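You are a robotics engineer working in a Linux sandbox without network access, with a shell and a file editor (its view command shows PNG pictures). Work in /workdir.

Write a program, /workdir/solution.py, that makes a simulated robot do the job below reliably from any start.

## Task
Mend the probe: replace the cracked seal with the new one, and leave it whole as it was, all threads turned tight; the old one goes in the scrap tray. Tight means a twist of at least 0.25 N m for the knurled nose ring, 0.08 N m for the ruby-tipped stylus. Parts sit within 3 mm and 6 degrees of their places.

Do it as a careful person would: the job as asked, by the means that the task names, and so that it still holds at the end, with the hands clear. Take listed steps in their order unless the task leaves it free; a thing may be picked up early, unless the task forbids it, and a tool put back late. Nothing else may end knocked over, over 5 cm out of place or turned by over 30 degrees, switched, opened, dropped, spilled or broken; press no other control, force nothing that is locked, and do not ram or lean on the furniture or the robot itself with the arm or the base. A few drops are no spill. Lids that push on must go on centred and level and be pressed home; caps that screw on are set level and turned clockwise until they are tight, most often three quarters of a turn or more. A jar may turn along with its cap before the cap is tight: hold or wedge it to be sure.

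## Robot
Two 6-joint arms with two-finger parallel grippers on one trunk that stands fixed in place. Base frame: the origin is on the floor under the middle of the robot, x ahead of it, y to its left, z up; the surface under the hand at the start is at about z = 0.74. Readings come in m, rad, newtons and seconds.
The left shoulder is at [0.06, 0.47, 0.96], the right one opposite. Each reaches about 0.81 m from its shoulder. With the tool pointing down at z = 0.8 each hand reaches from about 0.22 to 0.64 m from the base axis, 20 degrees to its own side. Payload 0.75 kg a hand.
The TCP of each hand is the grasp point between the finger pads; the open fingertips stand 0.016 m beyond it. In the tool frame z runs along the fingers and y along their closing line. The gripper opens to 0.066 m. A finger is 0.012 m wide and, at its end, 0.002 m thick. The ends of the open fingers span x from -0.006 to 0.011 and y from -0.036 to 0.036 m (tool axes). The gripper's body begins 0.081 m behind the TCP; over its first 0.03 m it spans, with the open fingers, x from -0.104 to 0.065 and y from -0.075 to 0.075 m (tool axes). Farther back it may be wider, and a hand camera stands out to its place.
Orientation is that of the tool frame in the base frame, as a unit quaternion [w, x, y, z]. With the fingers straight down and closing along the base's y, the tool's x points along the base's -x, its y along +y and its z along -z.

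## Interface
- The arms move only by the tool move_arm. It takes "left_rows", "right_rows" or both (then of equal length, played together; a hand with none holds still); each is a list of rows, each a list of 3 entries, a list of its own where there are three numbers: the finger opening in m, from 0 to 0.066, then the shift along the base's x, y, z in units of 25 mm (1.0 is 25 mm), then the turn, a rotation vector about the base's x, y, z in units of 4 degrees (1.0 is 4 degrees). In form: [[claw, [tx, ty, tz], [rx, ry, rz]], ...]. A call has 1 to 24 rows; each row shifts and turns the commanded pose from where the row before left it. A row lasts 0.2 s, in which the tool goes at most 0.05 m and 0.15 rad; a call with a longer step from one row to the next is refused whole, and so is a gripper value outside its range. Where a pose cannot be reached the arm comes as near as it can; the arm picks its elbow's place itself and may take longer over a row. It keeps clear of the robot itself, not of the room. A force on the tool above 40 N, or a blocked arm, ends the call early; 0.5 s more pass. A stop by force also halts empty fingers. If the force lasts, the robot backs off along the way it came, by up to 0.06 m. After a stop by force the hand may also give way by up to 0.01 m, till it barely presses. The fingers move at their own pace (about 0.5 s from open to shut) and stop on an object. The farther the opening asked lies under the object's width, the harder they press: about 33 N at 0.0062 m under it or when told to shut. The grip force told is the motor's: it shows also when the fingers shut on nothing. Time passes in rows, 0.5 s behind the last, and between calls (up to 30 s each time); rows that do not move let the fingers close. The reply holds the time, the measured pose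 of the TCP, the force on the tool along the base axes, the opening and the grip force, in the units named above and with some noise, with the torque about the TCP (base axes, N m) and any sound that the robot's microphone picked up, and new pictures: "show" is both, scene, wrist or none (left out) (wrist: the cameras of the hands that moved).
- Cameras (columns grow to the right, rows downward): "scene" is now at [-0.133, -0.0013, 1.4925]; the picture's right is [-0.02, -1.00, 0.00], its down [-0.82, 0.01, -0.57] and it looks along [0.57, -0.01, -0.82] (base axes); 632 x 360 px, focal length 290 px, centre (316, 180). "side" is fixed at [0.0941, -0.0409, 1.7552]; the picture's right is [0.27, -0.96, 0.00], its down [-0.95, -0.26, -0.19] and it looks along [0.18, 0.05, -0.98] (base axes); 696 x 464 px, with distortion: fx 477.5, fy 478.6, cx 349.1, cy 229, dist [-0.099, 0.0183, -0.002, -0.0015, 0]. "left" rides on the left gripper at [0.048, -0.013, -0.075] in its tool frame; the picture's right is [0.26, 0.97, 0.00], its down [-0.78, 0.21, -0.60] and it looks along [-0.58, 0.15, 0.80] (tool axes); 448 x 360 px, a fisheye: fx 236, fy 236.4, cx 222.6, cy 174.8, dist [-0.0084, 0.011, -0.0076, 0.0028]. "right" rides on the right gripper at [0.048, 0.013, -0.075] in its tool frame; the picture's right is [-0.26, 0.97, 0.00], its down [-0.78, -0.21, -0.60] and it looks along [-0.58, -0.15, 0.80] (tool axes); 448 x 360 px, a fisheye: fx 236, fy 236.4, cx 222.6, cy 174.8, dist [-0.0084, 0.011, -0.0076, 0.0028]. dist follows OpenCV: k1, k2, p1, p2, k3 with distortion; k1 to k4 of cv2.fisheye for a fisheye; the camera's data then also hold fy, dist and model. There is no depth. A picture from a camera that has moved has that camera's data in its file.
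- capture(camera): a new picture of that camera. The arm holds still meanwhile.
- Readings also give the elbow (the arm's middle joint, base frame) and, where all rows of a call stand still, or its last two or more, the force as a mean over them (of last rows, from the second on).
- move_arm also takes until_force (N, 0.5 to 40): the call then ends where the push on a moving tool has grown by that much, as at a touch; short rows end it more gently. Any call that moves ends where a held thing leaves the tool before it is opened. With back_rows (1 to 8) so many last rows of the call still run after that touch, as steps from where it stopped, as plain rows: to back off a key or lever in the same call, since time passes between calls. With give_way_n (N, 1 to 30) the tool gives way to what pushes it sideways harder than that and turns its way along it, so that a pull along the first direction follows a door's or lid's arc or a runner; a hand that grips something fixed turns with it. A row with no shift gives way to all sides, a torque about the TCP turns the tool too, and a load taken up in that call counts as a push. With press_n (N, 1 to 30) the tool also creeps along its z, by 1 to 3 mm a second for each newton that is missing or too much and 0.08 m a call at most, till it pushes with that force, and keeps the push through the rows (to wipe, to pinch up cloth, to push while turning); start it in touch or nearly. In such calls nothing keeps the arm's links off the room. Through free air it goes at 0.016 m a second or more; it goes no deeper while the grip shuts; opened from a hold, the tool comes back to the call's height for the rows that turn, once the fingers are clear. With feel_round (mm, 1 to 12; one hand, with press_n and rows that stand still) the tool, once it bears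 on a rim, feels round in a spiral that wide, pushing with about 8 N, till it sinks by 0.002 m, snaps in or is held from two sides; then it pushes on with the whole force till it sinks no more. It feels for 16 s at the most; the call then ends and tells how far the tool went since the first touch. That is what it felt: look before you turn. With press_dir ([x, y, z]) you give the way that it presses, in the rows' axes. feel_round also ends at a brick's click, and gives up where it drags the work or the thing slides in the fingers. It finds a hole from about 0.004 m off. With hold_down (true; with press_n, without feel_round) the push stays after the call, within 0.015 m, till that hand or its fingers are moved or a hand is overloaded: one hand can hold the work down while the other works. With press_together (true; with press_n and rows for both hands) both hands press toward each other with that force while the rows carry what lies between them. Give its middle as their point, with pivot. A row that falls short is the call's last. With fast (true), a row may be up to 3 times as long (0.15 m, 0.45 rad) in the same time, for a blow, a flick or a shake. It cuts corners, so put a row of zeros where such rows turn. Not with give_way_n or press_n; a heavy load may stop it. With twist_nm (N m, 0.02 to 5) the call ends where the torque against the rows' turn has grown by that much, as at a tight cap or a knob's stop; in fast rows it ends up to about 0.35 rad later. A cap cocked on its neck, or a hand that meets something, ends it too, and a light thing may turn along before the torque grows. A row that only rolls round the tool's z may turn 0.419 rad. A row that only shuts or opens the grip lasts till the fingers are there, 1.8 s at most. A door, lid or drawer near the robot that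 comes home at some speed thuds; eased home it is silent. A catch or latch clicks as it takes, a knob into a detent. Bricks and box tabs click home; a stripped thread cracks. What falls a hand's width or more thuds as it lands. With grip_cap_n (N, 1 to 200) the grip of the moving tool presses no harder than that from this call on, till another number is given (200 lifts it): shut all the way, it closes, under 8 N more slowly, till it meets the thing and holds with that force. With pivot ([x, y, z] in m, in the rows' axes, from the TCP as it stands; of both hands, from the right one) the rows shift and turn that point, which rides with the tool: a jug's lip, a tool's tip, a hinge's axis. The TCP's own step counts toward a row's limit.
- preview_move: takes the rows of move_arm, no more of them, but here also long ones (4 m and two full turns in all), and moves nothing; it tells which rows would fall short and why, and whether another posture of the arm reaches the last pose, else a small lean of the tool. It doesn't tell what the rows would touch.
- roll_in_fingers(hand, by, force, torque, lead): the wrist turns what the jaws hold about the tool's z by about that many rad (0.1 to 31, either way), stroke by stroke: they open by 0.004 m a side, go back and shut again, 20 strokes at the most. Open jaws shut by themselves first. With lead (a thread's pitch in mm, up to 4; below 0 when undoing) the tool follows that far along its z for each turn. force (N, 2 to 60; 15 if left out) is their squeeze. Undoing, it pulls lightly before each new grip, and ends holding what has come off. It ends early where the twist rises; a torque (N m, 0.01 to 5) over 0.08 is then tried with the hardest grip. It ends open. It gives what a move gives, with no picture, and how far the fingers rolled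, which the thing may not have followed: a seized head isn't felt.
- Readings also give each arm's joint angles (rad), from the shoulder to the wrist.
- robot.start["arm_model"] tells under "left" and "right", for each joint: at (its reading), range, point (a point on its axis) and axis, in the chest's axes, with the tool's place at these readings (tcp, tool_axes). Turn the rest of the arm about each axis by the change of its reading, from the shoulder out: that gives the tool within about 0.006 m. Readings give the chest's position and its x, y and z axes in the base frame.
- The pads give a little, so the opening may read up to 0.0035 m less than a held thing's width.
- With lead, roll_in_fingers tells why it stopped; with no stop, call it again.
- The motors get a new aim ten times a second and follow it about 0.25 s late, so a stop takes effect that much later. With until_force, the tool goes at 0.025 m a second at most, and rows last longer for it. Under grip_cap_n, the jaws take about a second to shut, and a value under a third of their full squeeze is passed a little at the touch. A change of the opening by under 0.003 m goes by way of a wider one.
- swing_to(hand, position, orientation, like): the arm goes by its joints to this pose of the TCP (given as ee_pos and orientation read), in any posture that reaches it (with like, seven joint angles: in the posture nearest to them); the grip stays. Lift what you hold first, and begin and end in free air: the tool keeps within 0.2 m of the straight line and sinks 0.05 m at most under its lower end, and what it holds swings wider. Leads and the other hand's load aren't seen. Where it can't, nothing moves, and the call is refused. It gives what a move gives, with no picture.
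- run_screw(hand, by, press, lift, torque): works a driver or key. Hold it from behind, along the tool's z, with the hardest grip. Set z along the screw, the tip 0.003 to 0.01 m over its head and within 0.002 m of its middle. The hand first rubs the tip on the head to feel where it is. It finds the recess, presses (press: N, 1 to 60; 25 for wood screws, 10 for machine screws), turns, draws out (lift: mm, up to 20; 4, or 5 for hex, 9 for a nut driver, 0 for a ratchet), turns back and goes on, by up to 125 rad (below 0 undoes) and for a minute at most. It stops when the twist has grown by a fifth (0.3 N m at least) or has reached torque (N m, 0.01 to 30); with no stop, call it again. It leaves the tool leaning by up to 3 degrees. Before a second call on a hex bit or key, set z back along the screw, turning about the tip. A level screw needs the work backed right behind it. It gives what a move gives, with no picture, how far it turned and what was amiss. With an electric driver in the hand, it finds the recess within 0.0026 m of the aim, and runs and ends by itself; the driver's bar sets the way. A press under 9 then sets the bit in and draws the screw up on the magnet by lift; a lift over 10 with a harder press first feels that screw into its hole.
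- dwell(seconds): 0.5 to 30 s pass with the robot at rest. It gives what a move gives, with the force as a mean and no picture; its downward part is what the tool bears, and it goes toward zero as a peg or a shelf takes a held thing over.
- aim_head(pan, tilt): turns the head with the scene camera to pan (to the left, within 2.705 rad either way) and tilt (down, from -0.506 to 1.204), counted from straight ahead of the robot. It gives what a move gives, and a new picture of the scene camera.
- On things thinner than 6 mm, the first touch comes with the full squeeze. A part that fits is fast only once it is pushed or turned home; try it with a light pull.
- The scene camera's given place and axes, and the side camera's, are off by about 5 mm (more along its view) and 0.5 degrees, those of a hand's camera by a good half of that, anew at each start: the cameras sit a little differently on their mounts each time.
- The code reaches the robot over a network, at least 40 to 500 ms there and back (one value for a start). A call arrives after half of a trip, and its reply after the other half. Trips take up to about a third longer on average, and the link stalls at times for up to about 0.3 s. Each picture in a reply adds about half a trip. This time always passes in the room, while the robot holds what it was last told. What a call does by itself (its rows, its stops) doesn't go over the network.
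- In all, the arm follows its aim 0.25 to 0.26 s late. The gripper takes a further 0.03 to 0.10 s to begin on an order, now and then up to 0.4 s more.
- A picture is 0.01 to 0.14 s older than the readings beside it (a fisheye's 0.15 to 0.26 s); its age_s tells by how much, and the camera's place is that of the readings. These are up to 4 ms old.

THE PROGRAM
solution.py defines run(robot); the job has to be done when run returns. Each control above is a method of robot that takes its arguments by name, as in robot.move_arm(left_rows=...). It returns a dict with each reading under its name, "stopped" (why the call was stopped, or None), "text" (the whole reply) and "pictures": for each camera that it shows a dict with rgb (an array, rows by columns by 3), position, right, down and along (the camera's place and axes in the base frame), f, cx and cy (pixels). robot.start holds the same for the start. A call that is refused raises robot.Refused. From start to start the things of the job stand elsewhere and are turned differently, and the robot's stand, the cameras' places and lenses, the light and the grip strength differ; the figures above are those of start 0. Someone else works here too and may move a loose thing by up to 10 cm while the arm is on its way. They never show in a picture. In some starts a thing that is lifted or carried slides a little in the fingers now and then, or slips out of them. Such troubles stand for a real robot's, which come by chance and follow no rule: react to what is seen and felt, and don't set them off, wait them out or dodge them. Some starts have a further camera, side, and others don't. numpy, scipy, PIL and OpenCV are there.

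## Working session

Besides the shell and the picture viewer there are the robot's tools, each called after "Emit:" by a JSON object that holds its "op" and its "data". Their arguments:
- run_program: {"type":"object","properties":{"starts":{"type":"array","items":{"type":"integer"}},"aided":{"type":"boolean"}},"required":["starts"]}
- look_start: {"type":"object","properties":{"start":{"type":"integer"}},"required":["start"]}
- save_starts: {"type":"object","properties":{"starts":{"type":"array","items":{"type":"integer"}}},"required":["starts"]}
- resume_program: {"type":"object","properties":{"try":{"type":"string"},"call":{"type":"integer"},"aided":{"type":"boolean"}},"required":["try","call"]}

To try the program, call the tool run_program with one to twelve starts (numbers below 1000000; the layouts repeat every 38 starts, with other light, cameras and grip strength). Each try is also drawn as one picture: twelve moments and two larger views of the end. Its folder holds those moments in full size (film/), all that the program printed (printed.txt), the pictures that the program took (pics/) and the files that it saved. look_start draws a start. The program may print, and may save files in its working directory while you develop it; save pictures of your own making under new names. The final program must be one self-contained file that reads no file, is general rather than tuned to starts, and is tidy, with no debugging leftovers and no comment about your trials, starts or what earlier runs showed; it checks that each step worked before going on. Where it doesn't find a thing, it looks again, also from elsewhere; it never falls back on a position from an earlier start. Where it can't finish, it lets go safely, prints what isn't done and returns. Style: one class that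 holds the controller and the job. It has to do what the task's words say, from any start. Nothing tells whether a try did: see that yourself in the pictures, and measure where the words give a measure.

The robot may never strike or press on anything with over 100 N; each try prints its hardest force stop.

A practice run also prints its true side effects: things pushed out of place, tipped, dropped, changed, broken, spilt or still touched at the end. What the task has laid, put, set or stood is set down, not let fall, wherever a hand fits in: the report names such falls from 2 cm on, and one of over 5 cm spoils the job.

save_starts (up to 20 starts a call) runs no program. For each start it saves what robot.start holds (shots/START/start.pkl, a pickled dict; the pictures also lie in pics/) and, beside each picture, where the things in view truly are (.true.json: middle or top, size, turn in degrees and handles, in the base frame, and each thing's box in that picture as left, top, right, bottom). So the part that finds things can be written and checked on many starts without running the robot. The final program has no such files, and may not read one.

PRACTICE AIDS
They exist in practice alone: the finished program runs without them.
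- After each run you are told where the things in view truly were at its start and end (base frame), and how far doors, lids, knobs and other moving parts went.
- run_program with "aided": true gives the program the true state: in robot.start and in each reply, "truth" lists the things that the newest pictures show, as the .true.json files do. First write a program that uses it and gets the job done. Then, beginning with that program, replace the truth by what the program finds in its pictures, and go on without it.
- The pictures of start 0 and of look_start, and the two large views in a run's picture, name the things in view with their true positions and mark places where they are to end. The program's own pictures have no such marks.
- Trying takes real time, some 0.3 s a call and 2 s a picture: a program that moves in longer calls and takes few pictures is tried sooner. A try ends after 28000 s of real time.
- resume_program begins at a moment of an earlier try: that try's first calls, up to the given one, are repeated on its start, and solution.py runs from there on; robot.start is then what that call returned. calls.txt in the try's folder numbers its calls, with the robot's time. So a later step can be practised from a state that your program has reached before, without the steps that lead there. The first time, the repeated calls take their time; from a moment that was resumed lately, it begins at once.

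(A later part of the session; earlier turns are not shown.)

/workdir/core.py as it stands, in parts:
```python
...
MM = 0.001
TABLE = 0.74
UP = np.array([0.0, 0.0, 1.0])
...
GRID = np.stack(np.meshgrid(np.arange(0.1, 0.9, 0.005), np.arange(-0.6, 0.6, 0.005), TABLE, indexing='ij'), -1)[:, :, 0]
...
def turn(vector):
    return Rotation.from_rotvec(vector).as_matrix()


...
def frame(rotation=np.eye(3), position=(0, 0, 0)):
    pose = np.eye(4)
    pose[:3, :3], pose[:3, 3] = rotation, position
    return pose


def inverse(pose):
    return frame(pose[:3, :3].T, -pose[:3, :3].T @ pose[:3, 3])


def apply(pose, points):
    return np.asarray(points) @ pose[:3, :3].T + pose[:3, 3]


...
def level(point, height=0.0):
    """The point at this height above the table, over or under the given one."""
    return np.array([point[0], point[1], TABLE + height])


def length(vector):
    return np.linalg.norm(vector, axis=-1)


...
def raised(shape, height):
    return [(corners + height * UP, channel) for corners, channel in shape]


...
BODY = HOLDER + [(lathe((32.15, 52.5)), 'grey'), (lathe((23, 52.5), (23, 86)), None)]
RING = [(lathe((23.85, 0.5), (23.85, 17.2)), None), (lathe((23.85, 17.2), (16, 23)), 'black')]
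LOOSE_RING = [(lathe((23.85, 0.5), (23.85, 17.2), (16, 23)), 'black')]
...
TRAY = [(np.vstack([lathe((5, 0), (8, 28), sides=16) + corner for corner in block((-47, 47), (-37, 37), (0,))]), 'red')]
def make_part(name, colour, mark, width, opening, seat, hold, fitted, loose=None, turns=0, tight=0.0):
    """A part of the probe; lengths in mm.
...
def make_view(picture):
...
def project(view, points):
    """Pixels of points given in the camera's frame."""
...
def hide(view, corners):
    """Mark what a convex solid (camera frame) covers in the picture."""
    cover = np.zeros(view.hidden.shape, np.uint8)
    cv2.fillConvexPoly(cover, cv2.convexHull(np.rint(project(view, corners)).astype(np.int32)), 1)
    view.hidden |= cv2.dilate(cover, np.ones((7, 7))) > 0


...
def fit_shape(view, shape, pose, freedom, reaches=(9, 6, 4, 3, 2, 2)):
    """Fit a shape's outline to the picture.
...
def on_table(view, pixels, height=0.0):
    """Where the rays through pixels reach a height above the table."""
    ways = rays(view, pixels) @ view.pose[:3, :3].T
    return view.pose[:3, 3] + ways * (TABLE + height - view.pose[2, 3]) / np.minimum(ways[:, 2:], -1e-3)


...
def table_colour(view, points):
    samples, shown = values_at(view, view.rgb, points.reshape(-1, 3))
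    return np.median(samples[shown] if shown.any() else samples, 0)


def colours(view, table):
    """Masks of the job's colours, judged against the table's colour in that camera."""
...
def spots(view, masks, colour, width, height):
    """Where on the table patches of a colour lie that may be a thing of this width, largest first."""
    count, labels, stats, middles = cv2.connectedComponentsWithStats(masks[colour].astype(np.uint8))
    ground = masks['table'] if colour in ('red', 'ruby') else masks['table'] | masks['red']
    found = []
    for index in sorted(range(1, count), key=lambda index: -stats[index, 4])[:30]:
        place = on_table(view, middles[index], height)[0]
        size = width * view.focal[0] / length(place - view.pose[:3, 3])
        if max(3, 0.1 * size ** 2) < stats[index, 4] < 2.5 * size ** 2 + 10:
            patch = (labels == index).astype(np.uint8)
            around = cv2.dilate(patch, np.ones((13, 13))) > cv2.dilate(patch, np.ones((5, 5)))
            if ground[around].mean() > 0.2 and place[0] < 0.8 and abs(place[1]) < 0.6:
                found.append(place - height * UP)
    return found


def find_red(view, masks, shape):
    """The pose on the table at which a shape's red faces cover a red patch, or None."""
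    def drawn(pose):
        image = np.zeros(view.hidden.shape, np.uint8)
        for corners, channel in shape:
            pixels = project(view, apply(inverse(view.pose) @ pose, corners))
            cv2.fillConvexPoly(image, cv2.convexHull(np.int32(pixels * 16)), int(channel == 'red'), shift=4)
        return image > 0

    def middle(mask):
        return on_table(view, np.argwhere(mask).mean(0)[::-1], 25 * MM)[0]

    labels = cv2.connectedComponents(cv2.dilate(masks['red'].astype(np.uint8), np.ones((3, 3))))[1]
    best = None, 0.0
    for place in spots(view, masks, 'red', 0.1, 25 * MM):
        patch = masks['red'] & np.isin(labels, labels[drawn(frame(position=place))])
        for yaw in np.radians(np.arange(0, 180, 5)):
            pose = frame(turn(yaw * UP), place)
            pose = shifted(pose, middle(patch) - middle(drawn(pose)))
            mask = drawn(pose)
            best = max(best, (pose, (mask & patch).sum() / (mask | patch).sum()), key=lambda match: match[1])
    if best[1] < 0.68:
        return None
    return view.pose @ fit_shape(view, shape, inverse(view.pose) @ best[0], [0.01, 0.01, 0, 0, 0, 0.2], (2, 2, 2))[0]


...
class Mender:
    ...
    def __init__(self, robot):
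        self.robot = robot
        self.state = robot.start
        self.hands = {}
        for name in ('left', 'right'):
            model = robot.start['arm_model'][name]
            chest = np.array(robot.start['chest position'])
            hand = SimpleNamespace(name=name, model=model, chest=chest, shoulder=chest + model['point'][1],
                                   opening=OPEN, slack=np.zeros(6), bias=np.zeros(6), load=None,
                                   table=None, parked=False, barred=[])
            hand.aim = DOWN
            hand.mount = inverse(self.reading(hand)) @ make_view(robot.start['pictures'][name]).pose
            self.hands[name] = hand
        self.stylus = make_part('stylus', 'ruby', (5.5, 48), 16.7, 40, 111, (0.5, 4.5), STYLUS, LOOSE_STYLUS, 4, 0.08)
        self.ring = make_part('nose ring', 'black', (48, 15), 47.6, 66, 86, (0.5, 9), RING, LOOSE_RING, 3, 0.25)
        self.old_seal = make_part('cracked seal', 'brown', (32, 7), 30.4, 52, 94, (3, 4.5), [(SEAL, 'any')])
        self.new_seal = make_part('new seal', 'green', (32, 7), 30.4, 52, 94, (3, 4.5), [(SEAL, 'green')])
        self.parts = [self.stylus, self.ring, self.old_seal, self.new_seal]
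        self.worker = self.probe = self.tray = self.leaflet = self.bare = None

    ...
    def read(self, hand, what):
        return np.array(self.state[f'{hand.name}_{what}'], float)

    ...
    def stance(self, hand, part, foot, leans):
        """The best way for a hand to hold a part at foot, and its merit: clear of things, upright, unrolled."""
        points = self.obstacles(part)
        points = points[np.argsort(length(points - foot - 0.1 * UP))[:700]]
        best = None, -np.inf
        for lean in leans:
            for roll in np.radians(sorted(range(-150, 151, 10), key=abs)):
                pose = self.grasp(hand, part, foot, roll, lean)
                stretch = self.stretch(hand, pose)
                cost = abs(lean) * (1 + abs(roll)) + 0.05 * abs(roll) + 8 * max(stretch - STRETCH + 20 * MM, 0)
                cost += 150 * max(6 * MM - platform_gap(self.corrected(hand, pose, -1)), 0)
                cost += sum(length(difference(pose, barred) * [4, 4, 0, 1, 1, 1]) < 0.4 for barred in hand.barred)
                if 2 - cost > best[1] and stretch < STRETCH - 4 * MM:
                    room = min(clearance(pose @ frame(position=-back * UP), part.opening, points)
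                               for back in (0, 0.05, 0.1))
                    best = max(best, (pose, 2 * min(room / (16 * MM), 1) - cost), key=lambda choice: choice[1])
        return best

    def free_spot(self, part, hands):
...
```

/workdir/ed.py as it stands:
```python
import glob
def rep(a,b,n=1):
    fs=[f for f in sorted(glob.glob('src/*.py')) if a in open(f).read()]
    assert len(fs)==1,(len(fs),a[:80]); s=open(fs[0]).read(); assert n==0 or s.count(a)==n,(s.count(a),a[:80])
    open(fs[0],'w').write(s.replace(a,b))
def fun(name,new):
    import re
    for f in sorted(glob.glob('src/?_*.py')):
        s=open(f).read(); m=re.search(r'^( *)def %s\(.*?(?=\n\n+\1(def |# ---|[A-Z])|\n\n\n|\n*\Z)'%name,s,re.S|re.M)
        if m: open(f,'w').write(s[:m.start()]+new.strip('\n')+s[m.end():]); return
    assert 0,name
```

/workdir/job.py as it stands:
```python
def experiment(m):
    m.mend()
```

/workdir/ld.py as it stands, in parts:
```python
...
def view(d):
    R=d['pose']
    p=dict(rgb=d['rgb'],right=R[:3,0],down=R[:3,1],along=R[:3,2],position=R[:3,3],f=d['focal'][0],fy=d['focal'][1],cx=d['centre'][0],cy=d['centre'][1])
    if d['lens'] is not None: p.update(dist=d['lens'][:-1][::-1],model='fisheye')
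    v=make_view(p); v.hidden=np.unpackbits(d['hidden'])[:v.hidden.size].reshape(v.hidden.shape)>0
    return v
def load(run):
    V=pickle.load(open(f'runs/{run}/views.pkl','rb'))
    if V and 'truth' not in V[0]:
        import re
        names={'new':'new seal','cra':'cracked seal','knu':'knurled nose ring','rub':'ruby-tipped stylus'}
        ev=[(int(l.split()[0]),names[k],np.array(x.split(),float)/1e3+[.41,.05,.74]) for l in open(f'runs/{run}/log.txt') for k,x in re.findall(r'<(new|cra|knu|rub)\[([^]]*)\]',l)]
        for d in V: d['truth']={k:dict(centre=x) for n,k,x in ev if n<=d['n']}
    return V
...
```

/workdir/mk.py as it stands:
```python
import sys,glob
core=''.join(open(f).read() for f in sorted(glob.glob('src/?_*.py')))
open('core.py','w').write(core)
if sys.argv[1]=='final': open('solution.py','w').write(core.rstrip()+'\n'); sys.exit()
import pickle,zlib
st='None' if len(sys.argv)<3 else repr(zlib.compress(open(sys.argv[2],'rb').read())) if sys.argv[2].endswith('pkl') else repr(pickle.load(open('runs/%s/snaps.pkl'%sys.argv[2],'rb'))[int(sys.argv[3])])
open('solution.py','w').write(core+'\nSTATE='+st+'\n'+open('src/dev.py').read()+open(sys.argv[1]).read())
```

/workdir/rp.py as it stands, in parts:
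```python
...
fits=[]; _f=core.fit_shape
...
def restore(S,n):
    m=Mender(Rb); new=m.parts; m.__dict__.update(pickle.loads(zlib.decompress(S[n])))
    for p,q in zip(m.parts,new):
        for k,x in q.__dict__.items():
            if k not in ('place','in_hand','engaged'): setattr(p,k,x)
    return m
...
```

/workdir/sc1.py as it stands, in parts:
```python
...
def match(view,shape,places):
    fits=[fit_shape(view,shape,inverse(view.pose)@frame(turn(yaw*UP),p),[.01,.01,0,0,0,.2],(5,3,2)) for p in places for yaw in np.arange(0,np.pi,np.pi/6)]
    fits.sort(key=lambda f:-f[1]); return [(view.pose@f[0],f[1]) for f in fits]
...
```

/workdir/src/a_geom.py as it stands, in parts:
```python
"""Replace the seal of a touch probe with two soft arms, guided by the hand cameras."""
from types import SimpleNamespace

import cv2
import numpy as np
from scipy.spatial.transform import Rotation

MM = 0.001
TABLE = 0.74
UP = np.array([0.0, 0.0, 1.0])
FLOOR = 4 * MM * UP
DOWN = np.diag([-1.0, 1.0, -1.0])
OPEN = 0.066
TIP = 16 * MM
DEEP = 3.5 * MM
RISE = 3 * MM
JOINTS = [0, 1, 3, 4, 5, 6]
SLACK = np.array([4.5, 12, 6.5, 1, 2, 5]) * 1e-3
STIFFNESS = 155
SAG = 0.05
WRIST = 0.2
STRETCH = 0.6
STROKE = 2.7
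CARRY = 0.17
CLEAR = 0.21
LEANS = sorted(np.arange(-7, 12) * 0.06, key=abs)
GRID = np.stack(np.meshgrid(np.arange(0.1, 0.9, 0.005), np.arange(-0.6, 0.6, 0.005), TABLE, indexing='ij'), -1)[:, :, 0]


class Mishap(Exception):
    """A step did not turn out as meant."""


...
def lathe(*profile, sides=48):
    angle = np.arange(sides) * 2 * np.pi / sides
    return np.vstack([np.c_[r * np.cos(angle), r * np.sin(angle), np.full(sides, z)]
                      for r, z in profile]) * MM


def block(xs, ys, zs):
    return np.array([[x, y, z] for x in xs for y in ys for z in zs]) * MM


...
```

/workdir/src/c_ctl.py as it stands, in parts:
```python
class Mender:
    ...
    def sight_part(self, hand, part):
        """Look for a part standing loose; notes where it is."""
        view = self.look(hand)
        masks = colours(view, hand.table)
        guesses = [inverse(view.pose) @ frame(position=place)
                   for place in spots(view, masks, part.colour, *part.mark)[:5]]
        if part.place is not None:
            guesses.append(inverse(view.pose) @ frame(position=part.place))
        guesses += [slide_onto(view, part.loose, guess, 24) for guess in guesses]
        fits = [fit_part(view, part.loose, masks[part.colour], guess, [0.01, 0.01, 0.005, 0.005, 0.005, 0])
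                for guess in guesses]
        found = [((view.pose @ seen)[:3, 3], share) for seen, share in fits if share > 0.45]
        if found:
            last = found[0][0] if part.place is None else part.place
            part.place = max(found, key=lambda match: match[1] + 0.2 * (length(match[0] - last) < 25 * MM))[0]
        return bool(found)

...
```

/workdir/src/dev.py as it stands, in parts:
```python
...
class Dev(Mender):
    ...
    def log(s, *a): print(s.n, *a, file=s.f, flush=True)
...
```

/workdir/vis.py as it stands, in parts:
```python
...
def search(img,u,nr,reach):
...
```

```bash
cd /workdir; grep -E "^(113|114|128|129) " runs/034_start172/log.txt | cut -c1-220; python3 - <<'E'
import pickle,glob,numpy as np,cv2
import core
from core import *
src=open('core.py').read()
import re
f=re.search(r'def find_red.*?\n\n\n',src,re.S)[0].replace("    if best[1] < 0.68:","    return best\n    if 0:").replace('def find_red','def fr')
exec(f)
ims=[]
for n in (5,6,7,8,9):
    pic,k=pickle.load(open('runs/034_start153/scene%d.pkl'%n,'rb'))
    v=make_view(pic); t=table_colour(v,GRID[32:80,100:180]); m=colours(v,t)
    R=make_part('nose ring', 'black', (48, 15), 47.6, 66, 86, (0.5, 9), RING, LOOSE_RING, 3, 0.25)
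    a=fr(v,m,BODY+raised(RING,R.seat)); b=fr(v,m,TRAY)
    print(n,t,a[1],a[0] is not None and a[0][:2,3],b[1],b[0] is not None and b[0][:2,3])
    if n==5:
        im=np.array(pic['rgb']); o=im.copy(); o[m['red']]=(255,255,0); ims=[im,o]
cv2.imwrite('v/a.png',cv2.resize(np.vstack([i[60:300,130:520] for i in ims])[...,::-1],None,fx=2.2,fy=2.2,interpolation=cv2.INTER_NEAREST))
E
```

```text
113   move l  t173 p[  0.7  -0.3 117.6] tilt[-0.2  0.1] q6 2.69 gap 47.1/33N F[ 2 -1 -6] T[-0.03 -0.1  -0.07]   <knu[  1  -2 108] y60 t0>
113 COMES_OFF True  .. 
114   move l  t174 p[  1.5  -1.4 141.1] tilt[-0.3  0.3] q6 2.70 gap 48.1/0N F[ 0  0 -3] T[-0.01 -0.08 -0.09]   <knu[  0   0 100] y53 t0>
128   move l  t191 p[  1.2  -1.6 118.2] tilt[0.1 0.1] q6 -2.70 gap 48.1/33N F[ 2  0 -5] T[-0.04 -0.1  -0.09]   <knu[  0  -2 108] y52 t0>
128 COMES_OFF True  .. 
129   move l  t192 p[  0.9  -2.  143.3] tilt[-0.   0.1] q6 -2.69 gap 48.8/0N F[ 1  0 -4] T[-0.02 -0.09 -0.12]   <knu[  0   0 100] y58 t0>
5 [192.55136  157.56245  114.040535] 0.55198973042362 [ 0.44601922 -0.24894243] 0.9305373525557011 [ 0.43164232 -0.23971295]
6 [188.7215  154.34238 111.52281] 0.5510204081632653 [ 0.44389445 -0.24963473] 0.9416666666666667 [ 0.42937162 -0.23962494]
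7 [189.4206  154.97977 111.74997] 0.5486600846262342 [ 0.4498109  -0.24818404] 0.9333333333333333 [ 0.43437479 -0.23853415]
8 [192.4673  157.10582 113.34976] 0.5624256837098692 [ 0.44740016 -0.25015575] 0.9355608591885441 [ 0.4325252  -0.24068137]
9 [191.46075 156.98422 113.31867] 0.8607350096711799 [0.41030413 0.05232226] 0.9423328964613368 [ 0.43185008 -0.23969274]
```

View /workdir/v/a.png

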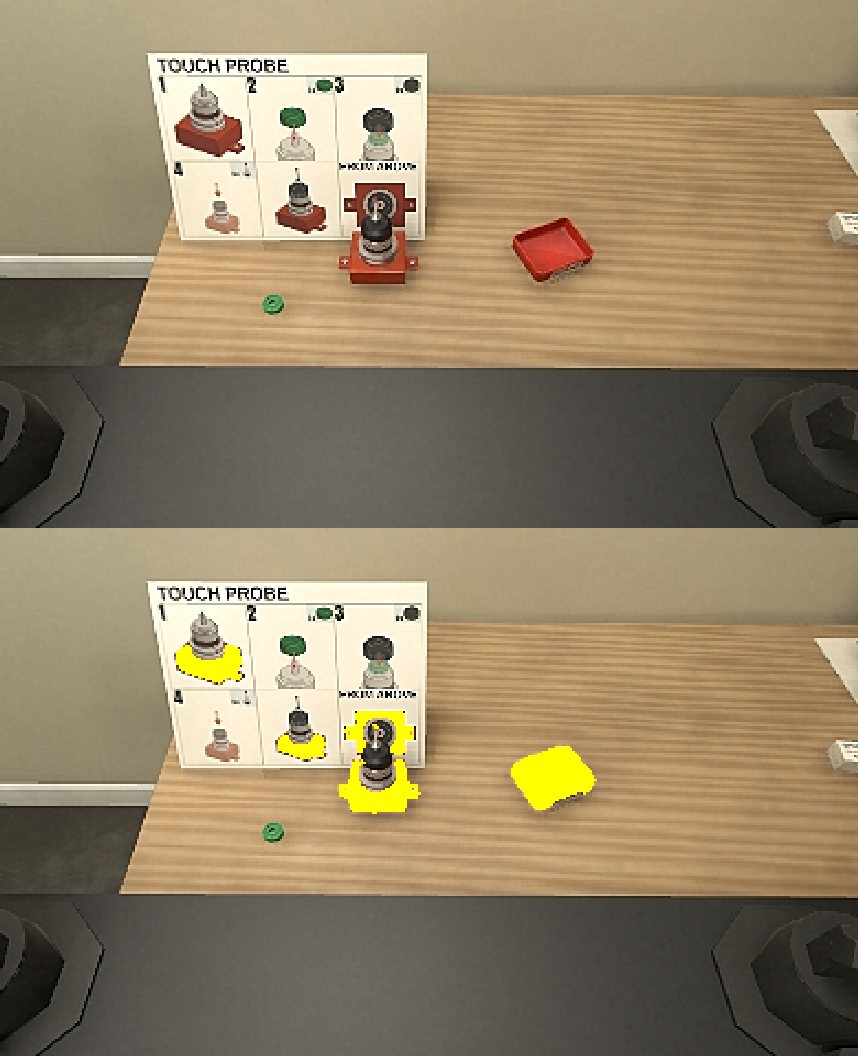

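```bash
cd /workdir; cp -r src src_034; python3 - <<'E'
from ed import *
fun('find_red','''
def match_red(view, masks, shape, pose):
    """Slide a shape over the table to where its red faces meet red, with table round them; gives pose and overlap."""
    faces = np.zeros(view.hidden.shape, np.uint8)
    for corners, channel in shape:
        pixels = project(view, apply(inverse(view.pose) @ pose, corners))
        cv2.fillConvexPoly(faces, cv2.convexHull(np.int32(pixels * 16)), int(channel == 'red'), shift=4)
    middle = project(view, apply(inverse(view.pose), pose[:3, 3]))[0]

    def cut(mask, half):
        return np.float32(cv2.getRectSubPix(np.uint8(mask), (2 * half + 1,) * 2, np.rint(middle).tolist()))

    faces, red, table = cut(faces, 45), cut(masks['red'], 75), cut(masks['table'], 75)
    margin = cv2.dilate(faces, np.ones((13, 13))) - faces
    met, stray, ground = (cv2.matchTemplate(image, pattern, cv2.TM_CCORR)
                          for image, pattern in ((red, faces), (red, margin), (table, margin)))
    _, overlap, _, corner = cv2.minMaxLoc(met / (faces.sum() + stray + 1) * (ground > 0.2 * margin.sum()))
    return frame(pose[:3, :3], on_table(view, middle + corner - 30)[0]), overlap


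def find_red(view, masks, shape):
    """The pose at which a red thing of this shape stands on the table, or None."""
    _, _, stats, middles = cv2.connectedComponentsWithStats(masks['red'].astype(np.uint8))
    guesses = [match_red(view, masks, shape, frame(turn(yaw * UP), level(place)))[0]
               for place in on_table(view, middles[1:][stats[1:, 4] > 100], 25 * MM)
               for yaw in np.radians(np.arange(0, 180, 5))]
    pose, overlap = max((match_red(view, masks, shape, guess) for guess in guesses),
                        key=lambda match: match[1], default=(None, 0))
    if overlap < 0.68:
        return None
    return view.pose @ fit_shape(view, shape, inverse(view.pose) @ pose, [0.01, 0.01, 0, 0, 0, 0.2], (2, 2, 2))[0]
''')
E
python3 mk.py job.py; grep -n "^def " src/b_vis.py | tail -7
cat > fr1.py <<'E'
import os; os.environ['OMP_NUM_THREADS']='1'; os.environ['OPENBLAS_NUM_THREADS']='1'
import pickle,glob,time,multiprocessing as mp,core
from core import *
cv2.setNumThreads(1)
np.set_printoptions(precision=2,suppress=True,linewidth=200)
old={}; exec(open('src_034/a_geom.py').read()+open('src_034/b_vis.py').read(),old)
M=[];_m=core.match_red
def mr(*a): r=_m(*a); M.append(r); return r
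core.match_red=mr
def one(f):
    pic,k=pickle.load(open(f,'rb'))
    if 'knurled nose ring' not in k or 'scrap tray' not in k: return None
    v=make_view(pic); m=colours(v,table_colour(v,GRID[32:80,100:180])); o=[]
    for sh,key in ((BODY+raised(RING,.086),'knurled nose ring'),(TRAY,'scrap tray')):
        del M[:]; t=time.process_time(); p=find_red(v,m,sh); t=time.process_time()-t; c=np.array(k[key]['centre'][:2])
        q=old['find_red'](v,m,sh)
        M2=M[len(M)//2:]
        o+=[max([s for P,s in M2 if length(P[:2,3]-c)<.04],default=0),max([s for P,s in M2 if length(P[:2,3]-c)>.04],default=0),length(p[:2,3]-c)*1e3 if p is not None else 999,length(p[:2,3]-q[:2,3])*1e3 if p is not None and q is not None else -1, np.degrees(np.arcsin(abs(p[:3,0]@q[:3,1]))) if p is not None and q is not None else -1,t]
    return f,o
if __name__=='__main__':
    fs=[f for f in glob.glob('runs/*/scene*.pkl') if int(f.split('scene')[1][:-4])<12]
    R=[r for r in mp.Pool().map(one,fs) if r]; A=np.array([r[1] for r in R]); print(len(R))
    for i,n in enumerate('true false err vsold yaw time'.split()*2): print(n,np.percentile(A[:,i],[0,5,50,95,100]),R[A[:,i].argmin()][0][5:],R[A[:,i].argmax()][0][5:])
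E
python3 fr1.py
```

```text
179:def table_colour(view, points):
184:def colours(view, table):
197:def spots(view, masks, colour, width, height):
213:def match_red(view, masks, shape, pose):
232:def find_red(view, masks, shape):
245:def find_leaflet(view, masks):
259:def largest_patch(mask):Traceback (most recent call last):
  File "/workdir/fr1.py", line 21, in <module>
    fs=[f for f in glob.glob('runs/*/scene*.pkl') if int(f.split('scene')[1][:-4])<12]
                                                     ~~~^^^^^^^^^^^^^^^^^^^^^^^^^^
ValueError: invalid literal for int() with base 10: ''
```

```bash
cd /workdir; sed -i "s#runs/\*/scene\*.pkl#runs/*/scene[0-9]*.pkl#" fr1.py; python3 fr1.py; ls shots | wc -l
```

```text
62
true [0.79 0.8  0.86 0.89 0.89] 033_start139/scene5.pkl 027_start8/scene5.pkl
false [0.56 0.57 0.59 0.64 0.68] 034_start176/scene5.pkl 034_start153/scene7.pkl
err [ 0.69  1.66  6.69 12.95 17.81] 034_start140/scene5.pkl 032_start132/scene5.pkl
vsold [-1.   -0.95  0.12  0.59  1.49] 034_start153/scene5.pkl 031_start9/scene5.pkl
yaw [-1.   -0.95  0.09  0.41  1.08] 034_start153/scene5.pkl 031_start17/scene5.pkl
time [0.62 0.84 1.08 1.22 1.48] 033_start139/scene5.pkl 034_start153/scene7.pkl
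true [0.88 0.9  0.92 0.95 0.96] 033_start137/scene5.pkl 034_start187/scene5.pkl
false [0.53 0.54 0.56 0.63 0.64] 034_start153/scene5.pkl 031_start17/scene5.pkl
err [ 0.43  1.73  6.93 13.23 18.79] 034_start163/scene5.pkl 032_start132/scene5.pkl
vsold [0.02 0.02 0.08 0.49 4.96] 034_start140/scene5.pkl 033_start149/scene5.pkl
yaw [0.   0.01 0.1  0.33 0.43] 024_start0/scene5.pkl 033_start149/scene5.pkl
time [0.6  0.78 1.   1.16 1.48] 033_start139/scene5.pkl 034_start153/scene7.pkl
38
```

```bash
cd /workdir; python3 - <<'E'
from ed import *
rep("if overlap < 0.68:","if overlap < 0.72:")
rep("ground = masks['table'] if colour in ('red', 'ruby') else masks['table'] | masks['red']","ground = masks['table'] if colour == 'ruby' else masks['table'] | masks['red']")
E
grep -n "'red'" src/?_*.py | cut -c1-150; python3 mk.py job.py; time python3 rp.py 033 034
```

```text
src/a_geom.py:108:HOLDER = [(block((-67.15, -40), (-11.67, 11.67), (0, 4.5)), 'red'),
src/a_geom.py:109:          (block((40, 67.15), (-11.67, 11.67), (0, 4.5)), 'red'),
src/a_geom.py:112:                      block((-43.2, 43.2), (-40.2, 40.2), (0, 35))]), 'red')]
src/a_geom.py:122:TRAY = [(np.vstack([lathe((5, 0), (8, 28), sides=16) + corner for corner in block((-47, 47), (-37, 37), (0,))]), 'red')]
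src/b_vis.py:200:    ground = masks['table'] if colour == 'ruby' else masks['table'] | masks['red']
src/b_vis.py:218:        cv2.fillConvexPoly(faces, cv2.convexHull(np.int32(pixels * 16)), int(channel == 'red'), shift=4)
src/b_vis.py:224:    faces, red, table = cut(faces, 45), cut(masks['red'], 75), cut(masks['table'], 75)
src/b_vis.py:234:    _, _, stats, middles = cv2.connectedComponentsWithStats(masks['red'].astype(np.uint8))
src/c_ctl.py:395:        red, shown = values_at(view, colours(view, hand.table)['red'], part.place + lathe((20, 0)))
FITTED cracked seal 24 [0.61 0.63 0.65 0.77 0.87] 034_140:124 034_150:136
FITTED new seal 24 [0.72 0.75 0.79 0.94 1.  ] 034_166:248 034_163:247
FITTED nose ring 51 [-0.25  0.77  0.86  0.91  0.95] 034_166:137 034_181:333
FITTED stylus 49 [0.75 0.79 0.84 0.97 1.  ] 033_137:356 034_170:436
LOAD cracked seal 130 [0.81 0.84 0.89 0.98 1.  ] 034_163:188 033_151:219
LOAD new seal 66 [0.98 0.98 0.99 1.   1.  ] 034_176:222 034_170:258
LOAD nose ring 95 [0.6  0.65 0.69 0.77 0.94] 033_140:112 034_140:111
LOAD stylus 96 [0.78 0.8  0.85 0.93 1.  ] 033_148:65 034_166:59
PART cracked seal 195 [-0.83 -0.48 -0.42  0.81  1.  ] 034_166:158 034_166:159
PART new seal 213 [-0.21 -0.12  0.    0.97  1.  ] 033_143:206 034_181:213
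PART nose ring 207 [-0.79 -0.46 -0.27  0.9   1.  ] 034_187:112 034_187:113
PART stylus 168 [-0.62 -0.44 -0.35  0.8   0.99] 033_148:63 033_145:61
PROBE  442 [0.73 0.81 0.85 0.95 1.  ] 034_170:78 034_166:327
PROBE cal 72 [0.6  0.66 0.71 0.84 0.97] 034_153:13 034_166:9
TRAY  28 [0. 0. 0. 1. 1.] 033_140:170 033_140:187
absent cracked seal 24 [ 0. -0.  0. -0.  0.] 033_134:229 033_137:194
absent new seal 24 [ 0. -0.  0. -0.  0.] 033_134:129 033_137:125
absent nose ring 48 [ 0.  0. -0. -0.  0.] 033_134:129 033_134:229
absent stylus 75 [0. 0. 0. 0. 0.] 033_134:229 033_134:314
askew cracked seal 130 [-0.37 -0.22 -0.   -0.   -0.  ] 033_151:219 034_181:183
askew new seal 66 [-0. -0. -0. -0. -0.] 034_159:223 033_145:184
askew nose ring 95 [-0.01 -0.   -0.   -0.   -0.  ] 034_140:257 034_159:261
askew stylus 96 [-0.01 -0.01 -0.01 -0.   -0.  ] 033_147:62 033_151:60
bare cracked seal 48 [ 0.  0. -0. -0.  0.] 033_134:213 033_134:215
bare new seal 48 [ 0.  0. -0. -0.  0.] 033_134:213 033_134:215
bare nose ring 48 [ 0.  0. -0. -0.  0.] 033_134:213 033_134:215
blind cracked seal 46 [-3.26 -1.9  -0.7  -0.    0.  ] 033_139:163 033_151:186
blind new seal 74 [-1.95  0.    0.   -0.    0.  ] 034_187:160 033_134:201
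blind nose ring 69 [-999.    0.   -0.    0.    0.] 033_140:115 034_140:108
blind stylus 48 [-3.97 -2.43 -1.8  -0.    0.  ] 033_140:336 034_172:355
gone cracked seal 195 [-0.78 -0.67  0.    0.    0.  ] 033_140:178 033_140:197
gone new seal 213 [0. 0. 0. 0. 0.] 033_134:201 033_134:203
gone nose ring 207 [-0.77 -0.64 -0.5   0.    0.  ] 033_134:234 034_156:236
gone stylus 168 [-0.5  0.  -0.  -0.   0. ] 033_148:320 033_134:318
height cracked seal 24 [-1.55 -1.43 -1.09  0.26  1.53] 034_187:128 034_172:164
height new seal 24 [-1.24 -1.08 -0.85  0.1   0.95] 034_172:275 034_187:237
height nose ring 50 [-2.3  -1.46 -1.09 -0.42  1.82] 034_163:318 033_137:277
height stylus 49 [0.17 0.26 0.38 1.04 3.16] 034_172:21 033_145:19
real	1m11.856s
user	2m20.394s
sys	0m1.026s
```

```bash
cd /workdir; cat > rp2.py <<'E'
from rp import *
def two(r):
    V={d['n']:d for d in load(r[5:])}; S=pickle.load(open(r+'/snaps.pkl','rb')); out=[]
    for l in open(r+'/log.txt'):
        x=re.match(r'(\d+) SIGHT_PART True ([a-z ]+) \[',l)
        if not x: continue
        n=int(x[1]); d=V[n]; m=restore(S,n-1); m.state=pickle.loads(zlib.decompress(S[n]))['state']; h=m.hands[d['hand']]; h.mount=d['mount']; v=view(d); m.look=lambda h:v
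        part=next(p for p in m.parts if p.name==x[2])
        if not m.sight_part(h,part): continue
        P=part.place
        for c,_ in part.loose: hide(v,apply(inverse(v.pose),c*1.3+part.place))
        part.place=Q=P+[.05,.04,0]; del fits[:]
        if m.sight_part(h,part):
            near=dict(own=P,guess=Q,probe=m.probe[:3,3],tray=m.tray[:3,3],**{p.name:p.place for p in m.parts if p is not part and p.place is not None})
            k=min(near,key=lambda k:length((near[k]-part.place)[:2]))
            out.append((part.name,k,bool(h.load),int(length((near[k]-part.place)[:2])*1e3),r[5:]+':%d'%n))
    return out
if __name__=='__main__':
    D=collections.defaultdict(list)
    for o in mp.Pool().map(two,sorted(sum((glob.glob('runs/%s*'%a) for a in sys.argv[1:]),[]))):
        for x in o: D[x[:3]].append(x[3:])
    for k in D: print(k,len(D[k]),sorted(x[0] for x in D[k])[:14],D[k][0][1])
E
python3 rp2.py 033 034
```

```text
('nose ring', 'guess', False) 5 [143, 145, 193, 194, 260] 033_start137:205
('nose ring', 'stylus', False) 6 [106, 152, 164, 184, 236, 241] 033_start138:252
('nose ring', 'cracked seal', False) 5 [60, 224, 229, 232, 348] 033_start139:266
('cracked seal', 'nose ring', False) 9 [9, 9, 10, 12, 14, 14, 14, 15, 16] 033_start140:172
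('cracked seal', 'probe', False) 2 [128, 134] 033_start140:176
('nose ring', 'tray', False) 2 [496, 514] 033_start143:119
('nose ring', 'probe', False) 11 [33, 127, 138, 149, 255, 261, 271, 300, 309, 310, 408] 033_start147:250
('stylus', 'tray', False) 1 [52] 033_start148:320
('cracked seal', 'stylus', False) 2 [96, 112] 033_start150:188
('nose ring', 'own', False) 1 [135] 034_start156:236
('nose ring', 'new seal', True) 1 [224] 034_start170:183
('nose ring', 'stylus', True) 1 [184] 034_start170:218
('nose ring', 'guess', True) 1 [155] 034_start176:180
```

```bash
cd /workdir; cat > rp2.py <<'E'
from rp import *
def two(r):
    V={d['n']:d for d in load(r[5:])}; S=pickle.load(open(r+'/snaps.pkl','rb')); out=[]
    for l in open(r+'/log.txt'):
        x=re.match(r'(\d+) SIGHT_PART True ([a-z ]+) \[',l)
        if not x: continue
        n=int(x[1]); d=V[n]; m=restore(S,n-1); m.state=pickle.loads(zlib.decompress(S[n]))['state']; h=m.hands[d['hand']]; h.mount=d['mount']; v=view(d); m.look=lambda h:v
        part=next(p for p in m.parts if p.name==x[2])
        if not m.sight_part(h,part): continue
        P=part.place
        out.append((1,part.name,length((P-v.pose[:3,3])[:2]),P,r[5:]+':%d'%n,None))
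        for c,_ in part.loose: hide(v,apply(inverse(v.pose),c*1.3+part.place))
        part.place=Q=P+[.05,.04,0]; del fits[:]
        if m.sight_part(h,part):
            px=project(v,apply(inverse(v.pose),part.place))[0]
            im=np.ascontiguousarray(d['rgb']).copy(); cv2.circle(im,tuple(px.astype(int).tolist()),22,(255,255,0),2)
            out.append((0,part.name,length((part.place-v.pose[:3,3])[:2]),part.place,r[5:]+':%d'%n,im))
    return out
if __name__=='__main__':
    O=sum(mp.Pool().map(two,sorted(sum((glob.glob('runs/%s*'%a) for a in sys.argv[1:]),[]))),[])
    np.set_printoptions(precision=3,suppress=True,linewidth=200)
    T=[o for o in O if o[0]]; F=[o for o in O if not o[0]]
    print('true dist',np.percentile([o[2] for o in T],[50,90,99,100]),'z',np.percentile([o[3][2]-TABLE for o in T],[0,1,50,99,100]))
    print(sorted((round(o[2],2),o[1][:3],o[4]) for o in T)[-6:])
    print('false',sorted((float(round(o[2],2)),o[1][:3]) for o in F))
    F.sort(key=lambda o:o[2]); ims=[cv2.resize(o[5],(224,180)) for o in F][:30]
    while len(ims)%6: ims.append(ims[0]*0)
    cv2.imwrite('v/a.png',np.vstack([np.hstack(ims[i:i+6]) for i in range(0,len(ims),6)])[...,::-1])
E
python3 rp2.py 033 034
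```

```text
true dist [0.051 0.086 0.343 0.387] z [-0.01  -0.007 -0.     0.005  0.013]
[(np.float64(0.35), 'nos', '033_start134:144'), (np.float64(0.35), 'nos', '033_start147:142'), (np.float64(0.35), 'nos', '034_start159:141'), (np.float64(0.36), 'new', '033_start145:61'), (np.float64(0.39), 'cra', '034_start187:186'), (np.float64(0.39), 'nos', '033_start151:146')]
false [(0.11, 'nos'), (0.15, 'nos'), (0.15, 'nos'), (0.16, 'nos'), (0.2, 'nos'), (0.22, 'nos'), (0.25, 'nos'), (0.25, 'nos'), (0.27, 'nos'), (0.27, 'nos'), (0.27, 'sty'), (0.28, 'nos'), (0.28, 'nos'), (0.29, 'cra'), (0.29, 'cra'), (0.29, 'cra'), (0.29, 'cra'), (0.29, 'cra'), (0.3, 'cra'), (0.31, 'cra'), (0.31, 'nos'), (0.32, 'cra'), (0.32, 'cra'), (0.32, 'nos'), (0.33, 'cra'), (0.33, 'cra'), (0.33, 'nos'), (0.33, 'nos'), (0.35, 'nos'), (0.38, 'nos'), (0.4, 'nos'), (0.41, 'nos'), (0.42, 'cra'), (0.42, 'nos'), (0.43, 'nos'), (0.43, 'nos'), (0.44, 'cra'), (0.44, 'nos'), (0.45, 'nos'), (0.45, 'nos'), (0.45, 'nos'), (0.45, 'nos'), (0.54, 'nos'), (0.57, 'nos'), (0.58, 'nos'), (0.73, 'nos'), (0.74, 'nos')]
```

View /workdir/v/a.png

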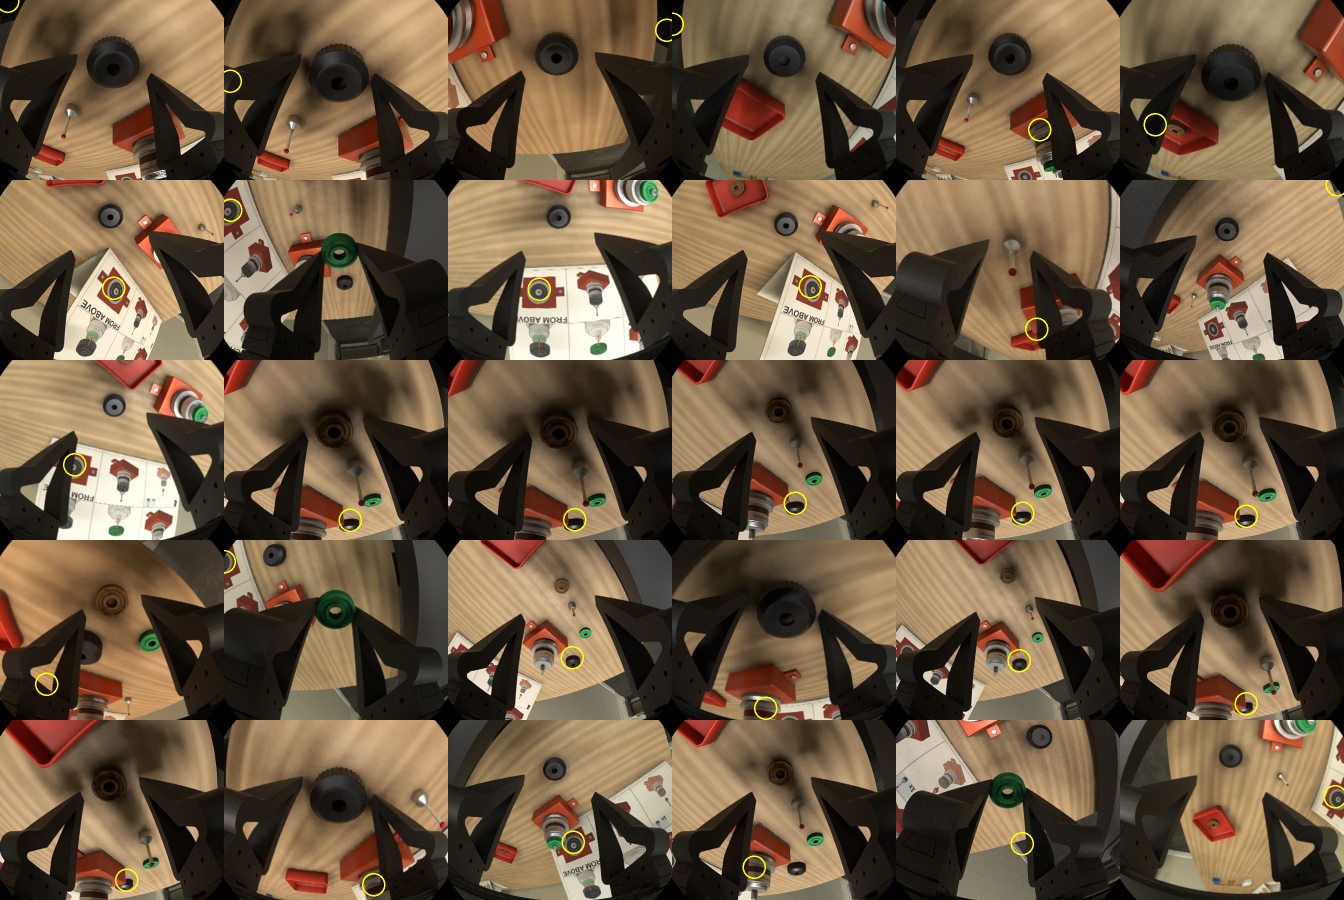

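```bash
cd /workdir; python3 - <<'E'
from ed import *
rep("ground = masks['table'] if colour == 'ruby' else","ground = masks['table'] if colour in ('ruby', 'black') else")
rep("""        found = [((view.pose @ seen)[:3, 3], share) for seen, share in fits if share > 0.45]
""","""        found = [((view.pose @ seen)[:3, 3], share) for seen, share in fits
                 if share > 0.45 and length(view.pose[:2, :3] @ seen[:3, 3]) < 0.22]
""")
E
python3 mk.py job.py; python3 rp2.py 033 034; python3 rp.py 033 034 | grep -E "^(blind|PART)"
```

```text
true dist [0.051 0.08  0.208 0.219] z [-0.01  -0.007 -0.     0.004  0.005]
[(np.float64(0.21), 'sty', '034_start140:108'), (np.float64(0.21), 'sty', '034_start166:130'), (np.float64(0.21), 'sty', '034_start176:115'), (np.float64(0.21), 'sty', '034_start187:112'), (np.float64(0.22), 'new', '034_start156:62'), (np.float64(0.22), 'sty', '033_start145:120')]
false [(0.11, 'nos'), (0.15, 'nos'), (0.15, 'nos'), (0.16, 'nos')]
PART cracked seal 195 [-0.96 -0.48 -0.43  0.81  1.  ] 033_140:186 034_166:158
PART new seal 213 [-0.21 -0.12  0.    0.97  1.  ] 033_143:206 034_181:213
PART nose ring 207 [-0.81 -0.55 -0.31  0.9   1.  ] 034_163:119 034_163:120
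PART stylus 168 [-0.62 -0.44 -0.35  0.8   0.99] 033_148:63 033_145:61
blind cracked seal 45 [-3.26 -1.9  -0.77  0.    0.  ] 033_139:163 033_151:186
blind new seal 74 [-1.95  0.    0.   -0.    0.  ] 034_187:160 033_134:201
blind nose ring 56 [-999.   -349.65   -0.     -0.      0.  ] 033_140:115 034_140:108
blind stylus 48 [-3.97 -2.43 -1.8  -0.    0.  ] 033_140:336 034_172:355
```

```bash
cd /workdir; python3 - <<'E'
from ed import *
s=open('src/a_geom.py').read()
a=s.index('MM = 0.001'); b=s.index('class Mishap')
s=s[:a]+'''MM = 0.001
UP = np.array([0.0, 0.0, 1.0])
DOWN = np.diag([-1.0, 1.0, -1.0])   # the tool pointing straight down
TABLE = 0.74
FLOOR = 4 * MM * UP                 # the scrap tray's floor, over its foot
RISE = 3 * MM                       # the start of a thread, over its part's seat
OPEN = 0.066
TIP = 16 * MM                       # the fingertips, beyond the TCP
DEEP = 3.5 * MM                     # the fingertips, over the table when they take a part
WRIST = 0.2                         # the wrist, behind the TCP
STRETCH = 0.6                       # the most that the wrist is sent from the shoulder
JOINTS = [0, 1, 3, 4, 5, 6]         # those of the joint readings that move
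SLACK = np.array([4.5, 12, 6.5, 1, 2, 5]) * 1e-3   # how far friction lets each joint trail, rad
STIFFNESS = 155                     # of shoulder and elbow, N m per rad
SAG = 0.05                          # rad per metre of reach
STROKE = 2.7                        # the wrist's roll to either side
CARRY, CLEAR = 0.17, 0.21           # the TCP's travelling height without and with the stylus on the probe
LEANS = sorted(np.arange(-7, 12) * 0.06, key=abs)
GRID = np.dstack(np.broadcast_arrays(np.arange(0.1, 0.9, 0.005)[:, None], np.arange(-0.6, 0.6, 0.005), TABLE))


'''+s[b:]
s=s.replace('''"""Replace the seal of a touch probe with two soft arms, guided by the hand cameras."""''','''"""Replace the seal of a touch probe with two soft arms, guided by the hand cameras.

The stylus and the nose ring are unscrewed and stood on the table, the cracked seal goes
into the scrap tray, the new one on to the probe, and ring and stylus are screwed tight.
"""''')
s=s.replace('''TRAY = [(np.vstack([lathe((5, 0), (8, 28), sides=16) + corner for corner in block((-47, 47), (-37, 37), (0,))]), 'red')]''','''TRAY = [(np.vstack([lathe((5, 0), (8, 28), sides=16) + at for at in block((-47, 47), (-37, 37), (0,))]), 'red')]''')
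open('src/a_geom.py','w').write(s)
E
python3 mk.py final; python3 - <<'E'
import solution as S, numpy as np
G=np.stack(np.meshgrid(np.arange(0.1, 0.9, 0.005), np.arange(-0.6, 0.6, 0.005), .74, indexing='ij'), -1)[:, :, 0]
print(np.array_equal(G,S.GRID), S.GRID.shape)
E
awk 'length>120' solution.py; tail -48 solution.py; grep -n -B3 "^class Mender" solution.py
```

```text
True (160, 240, 3)
                    self.recover()
                action(*arguments)
                return True
            except (Mishap, self.robot.Refused, ValueError, cv2.error) as mishap:
                print(f'Mishap: {mishap}.')
        return False

    def prepare(self):
        """Survey the table, calibrate both hands, and choose the nearer one to work on the probe."""
        self.survey()
        helper, self.worker = sorted(self.hands.values(), key=lambda hand: -length(self.probe[:3, 3] - hand.shoulder))
        self.calibrate(helper)
        self.calibrate(self.worker)
        self.go(self.worker, self.upright(self.worker, apply(self.probe, 0.195 * UP)), 5 * MM)
        self.sight_probe(self.worker, self.look(self.worker), [self.ring, self.stylus], shift=0.01, tilt=0.03)

    def let_go(self):
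        """Leave things safe: nothing in the fingers, both arms aside."""
        self.recover()
        for hand in self.hands.values():
            if hand.load:
                self.put_down(hand, [hand])
        for hand in self.hands.values():
            self.park(hand)

    def steps(self):
        return [('find the probe', self.prepare),
                ('take the stylus off', self.remove, self.stylus),
                ('take the nose ring off', self.remove, self.ring),
                ('take the cracked seal off', self.remove, self.old_seal),
                ('put the cracked seal in the scrap tray', self.scrap, self.old_seal),
                ('fit the new seal', self.refit, self.new_seal),
                ('screw the nose ring tight', self.refit, self.ring),
                ('screw the stylus tight', self.refit, self.stylus)]

    def mend(self):
        """Work through the steps till one fails, clear the hands, and report."""
        steps = self.steps()
        while steps and self.persist(*steps[0][1:]):
            steps.pop(0)
        undone = [step[0] for step in steps]
        if not self.persist(self.let_go, tries=3):
            undone.append('clear the hands')
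        print(f'Not done: {"; ".join(undone)}.' if undone else 'The probe is mended.')


def run(robot):
    Mender(robot).mend()
426-    return max(contours, key=cv2.contourArea, default=np.zeros((1, 1, 2), np.int32))
427-
428-
429:class Mender:
```

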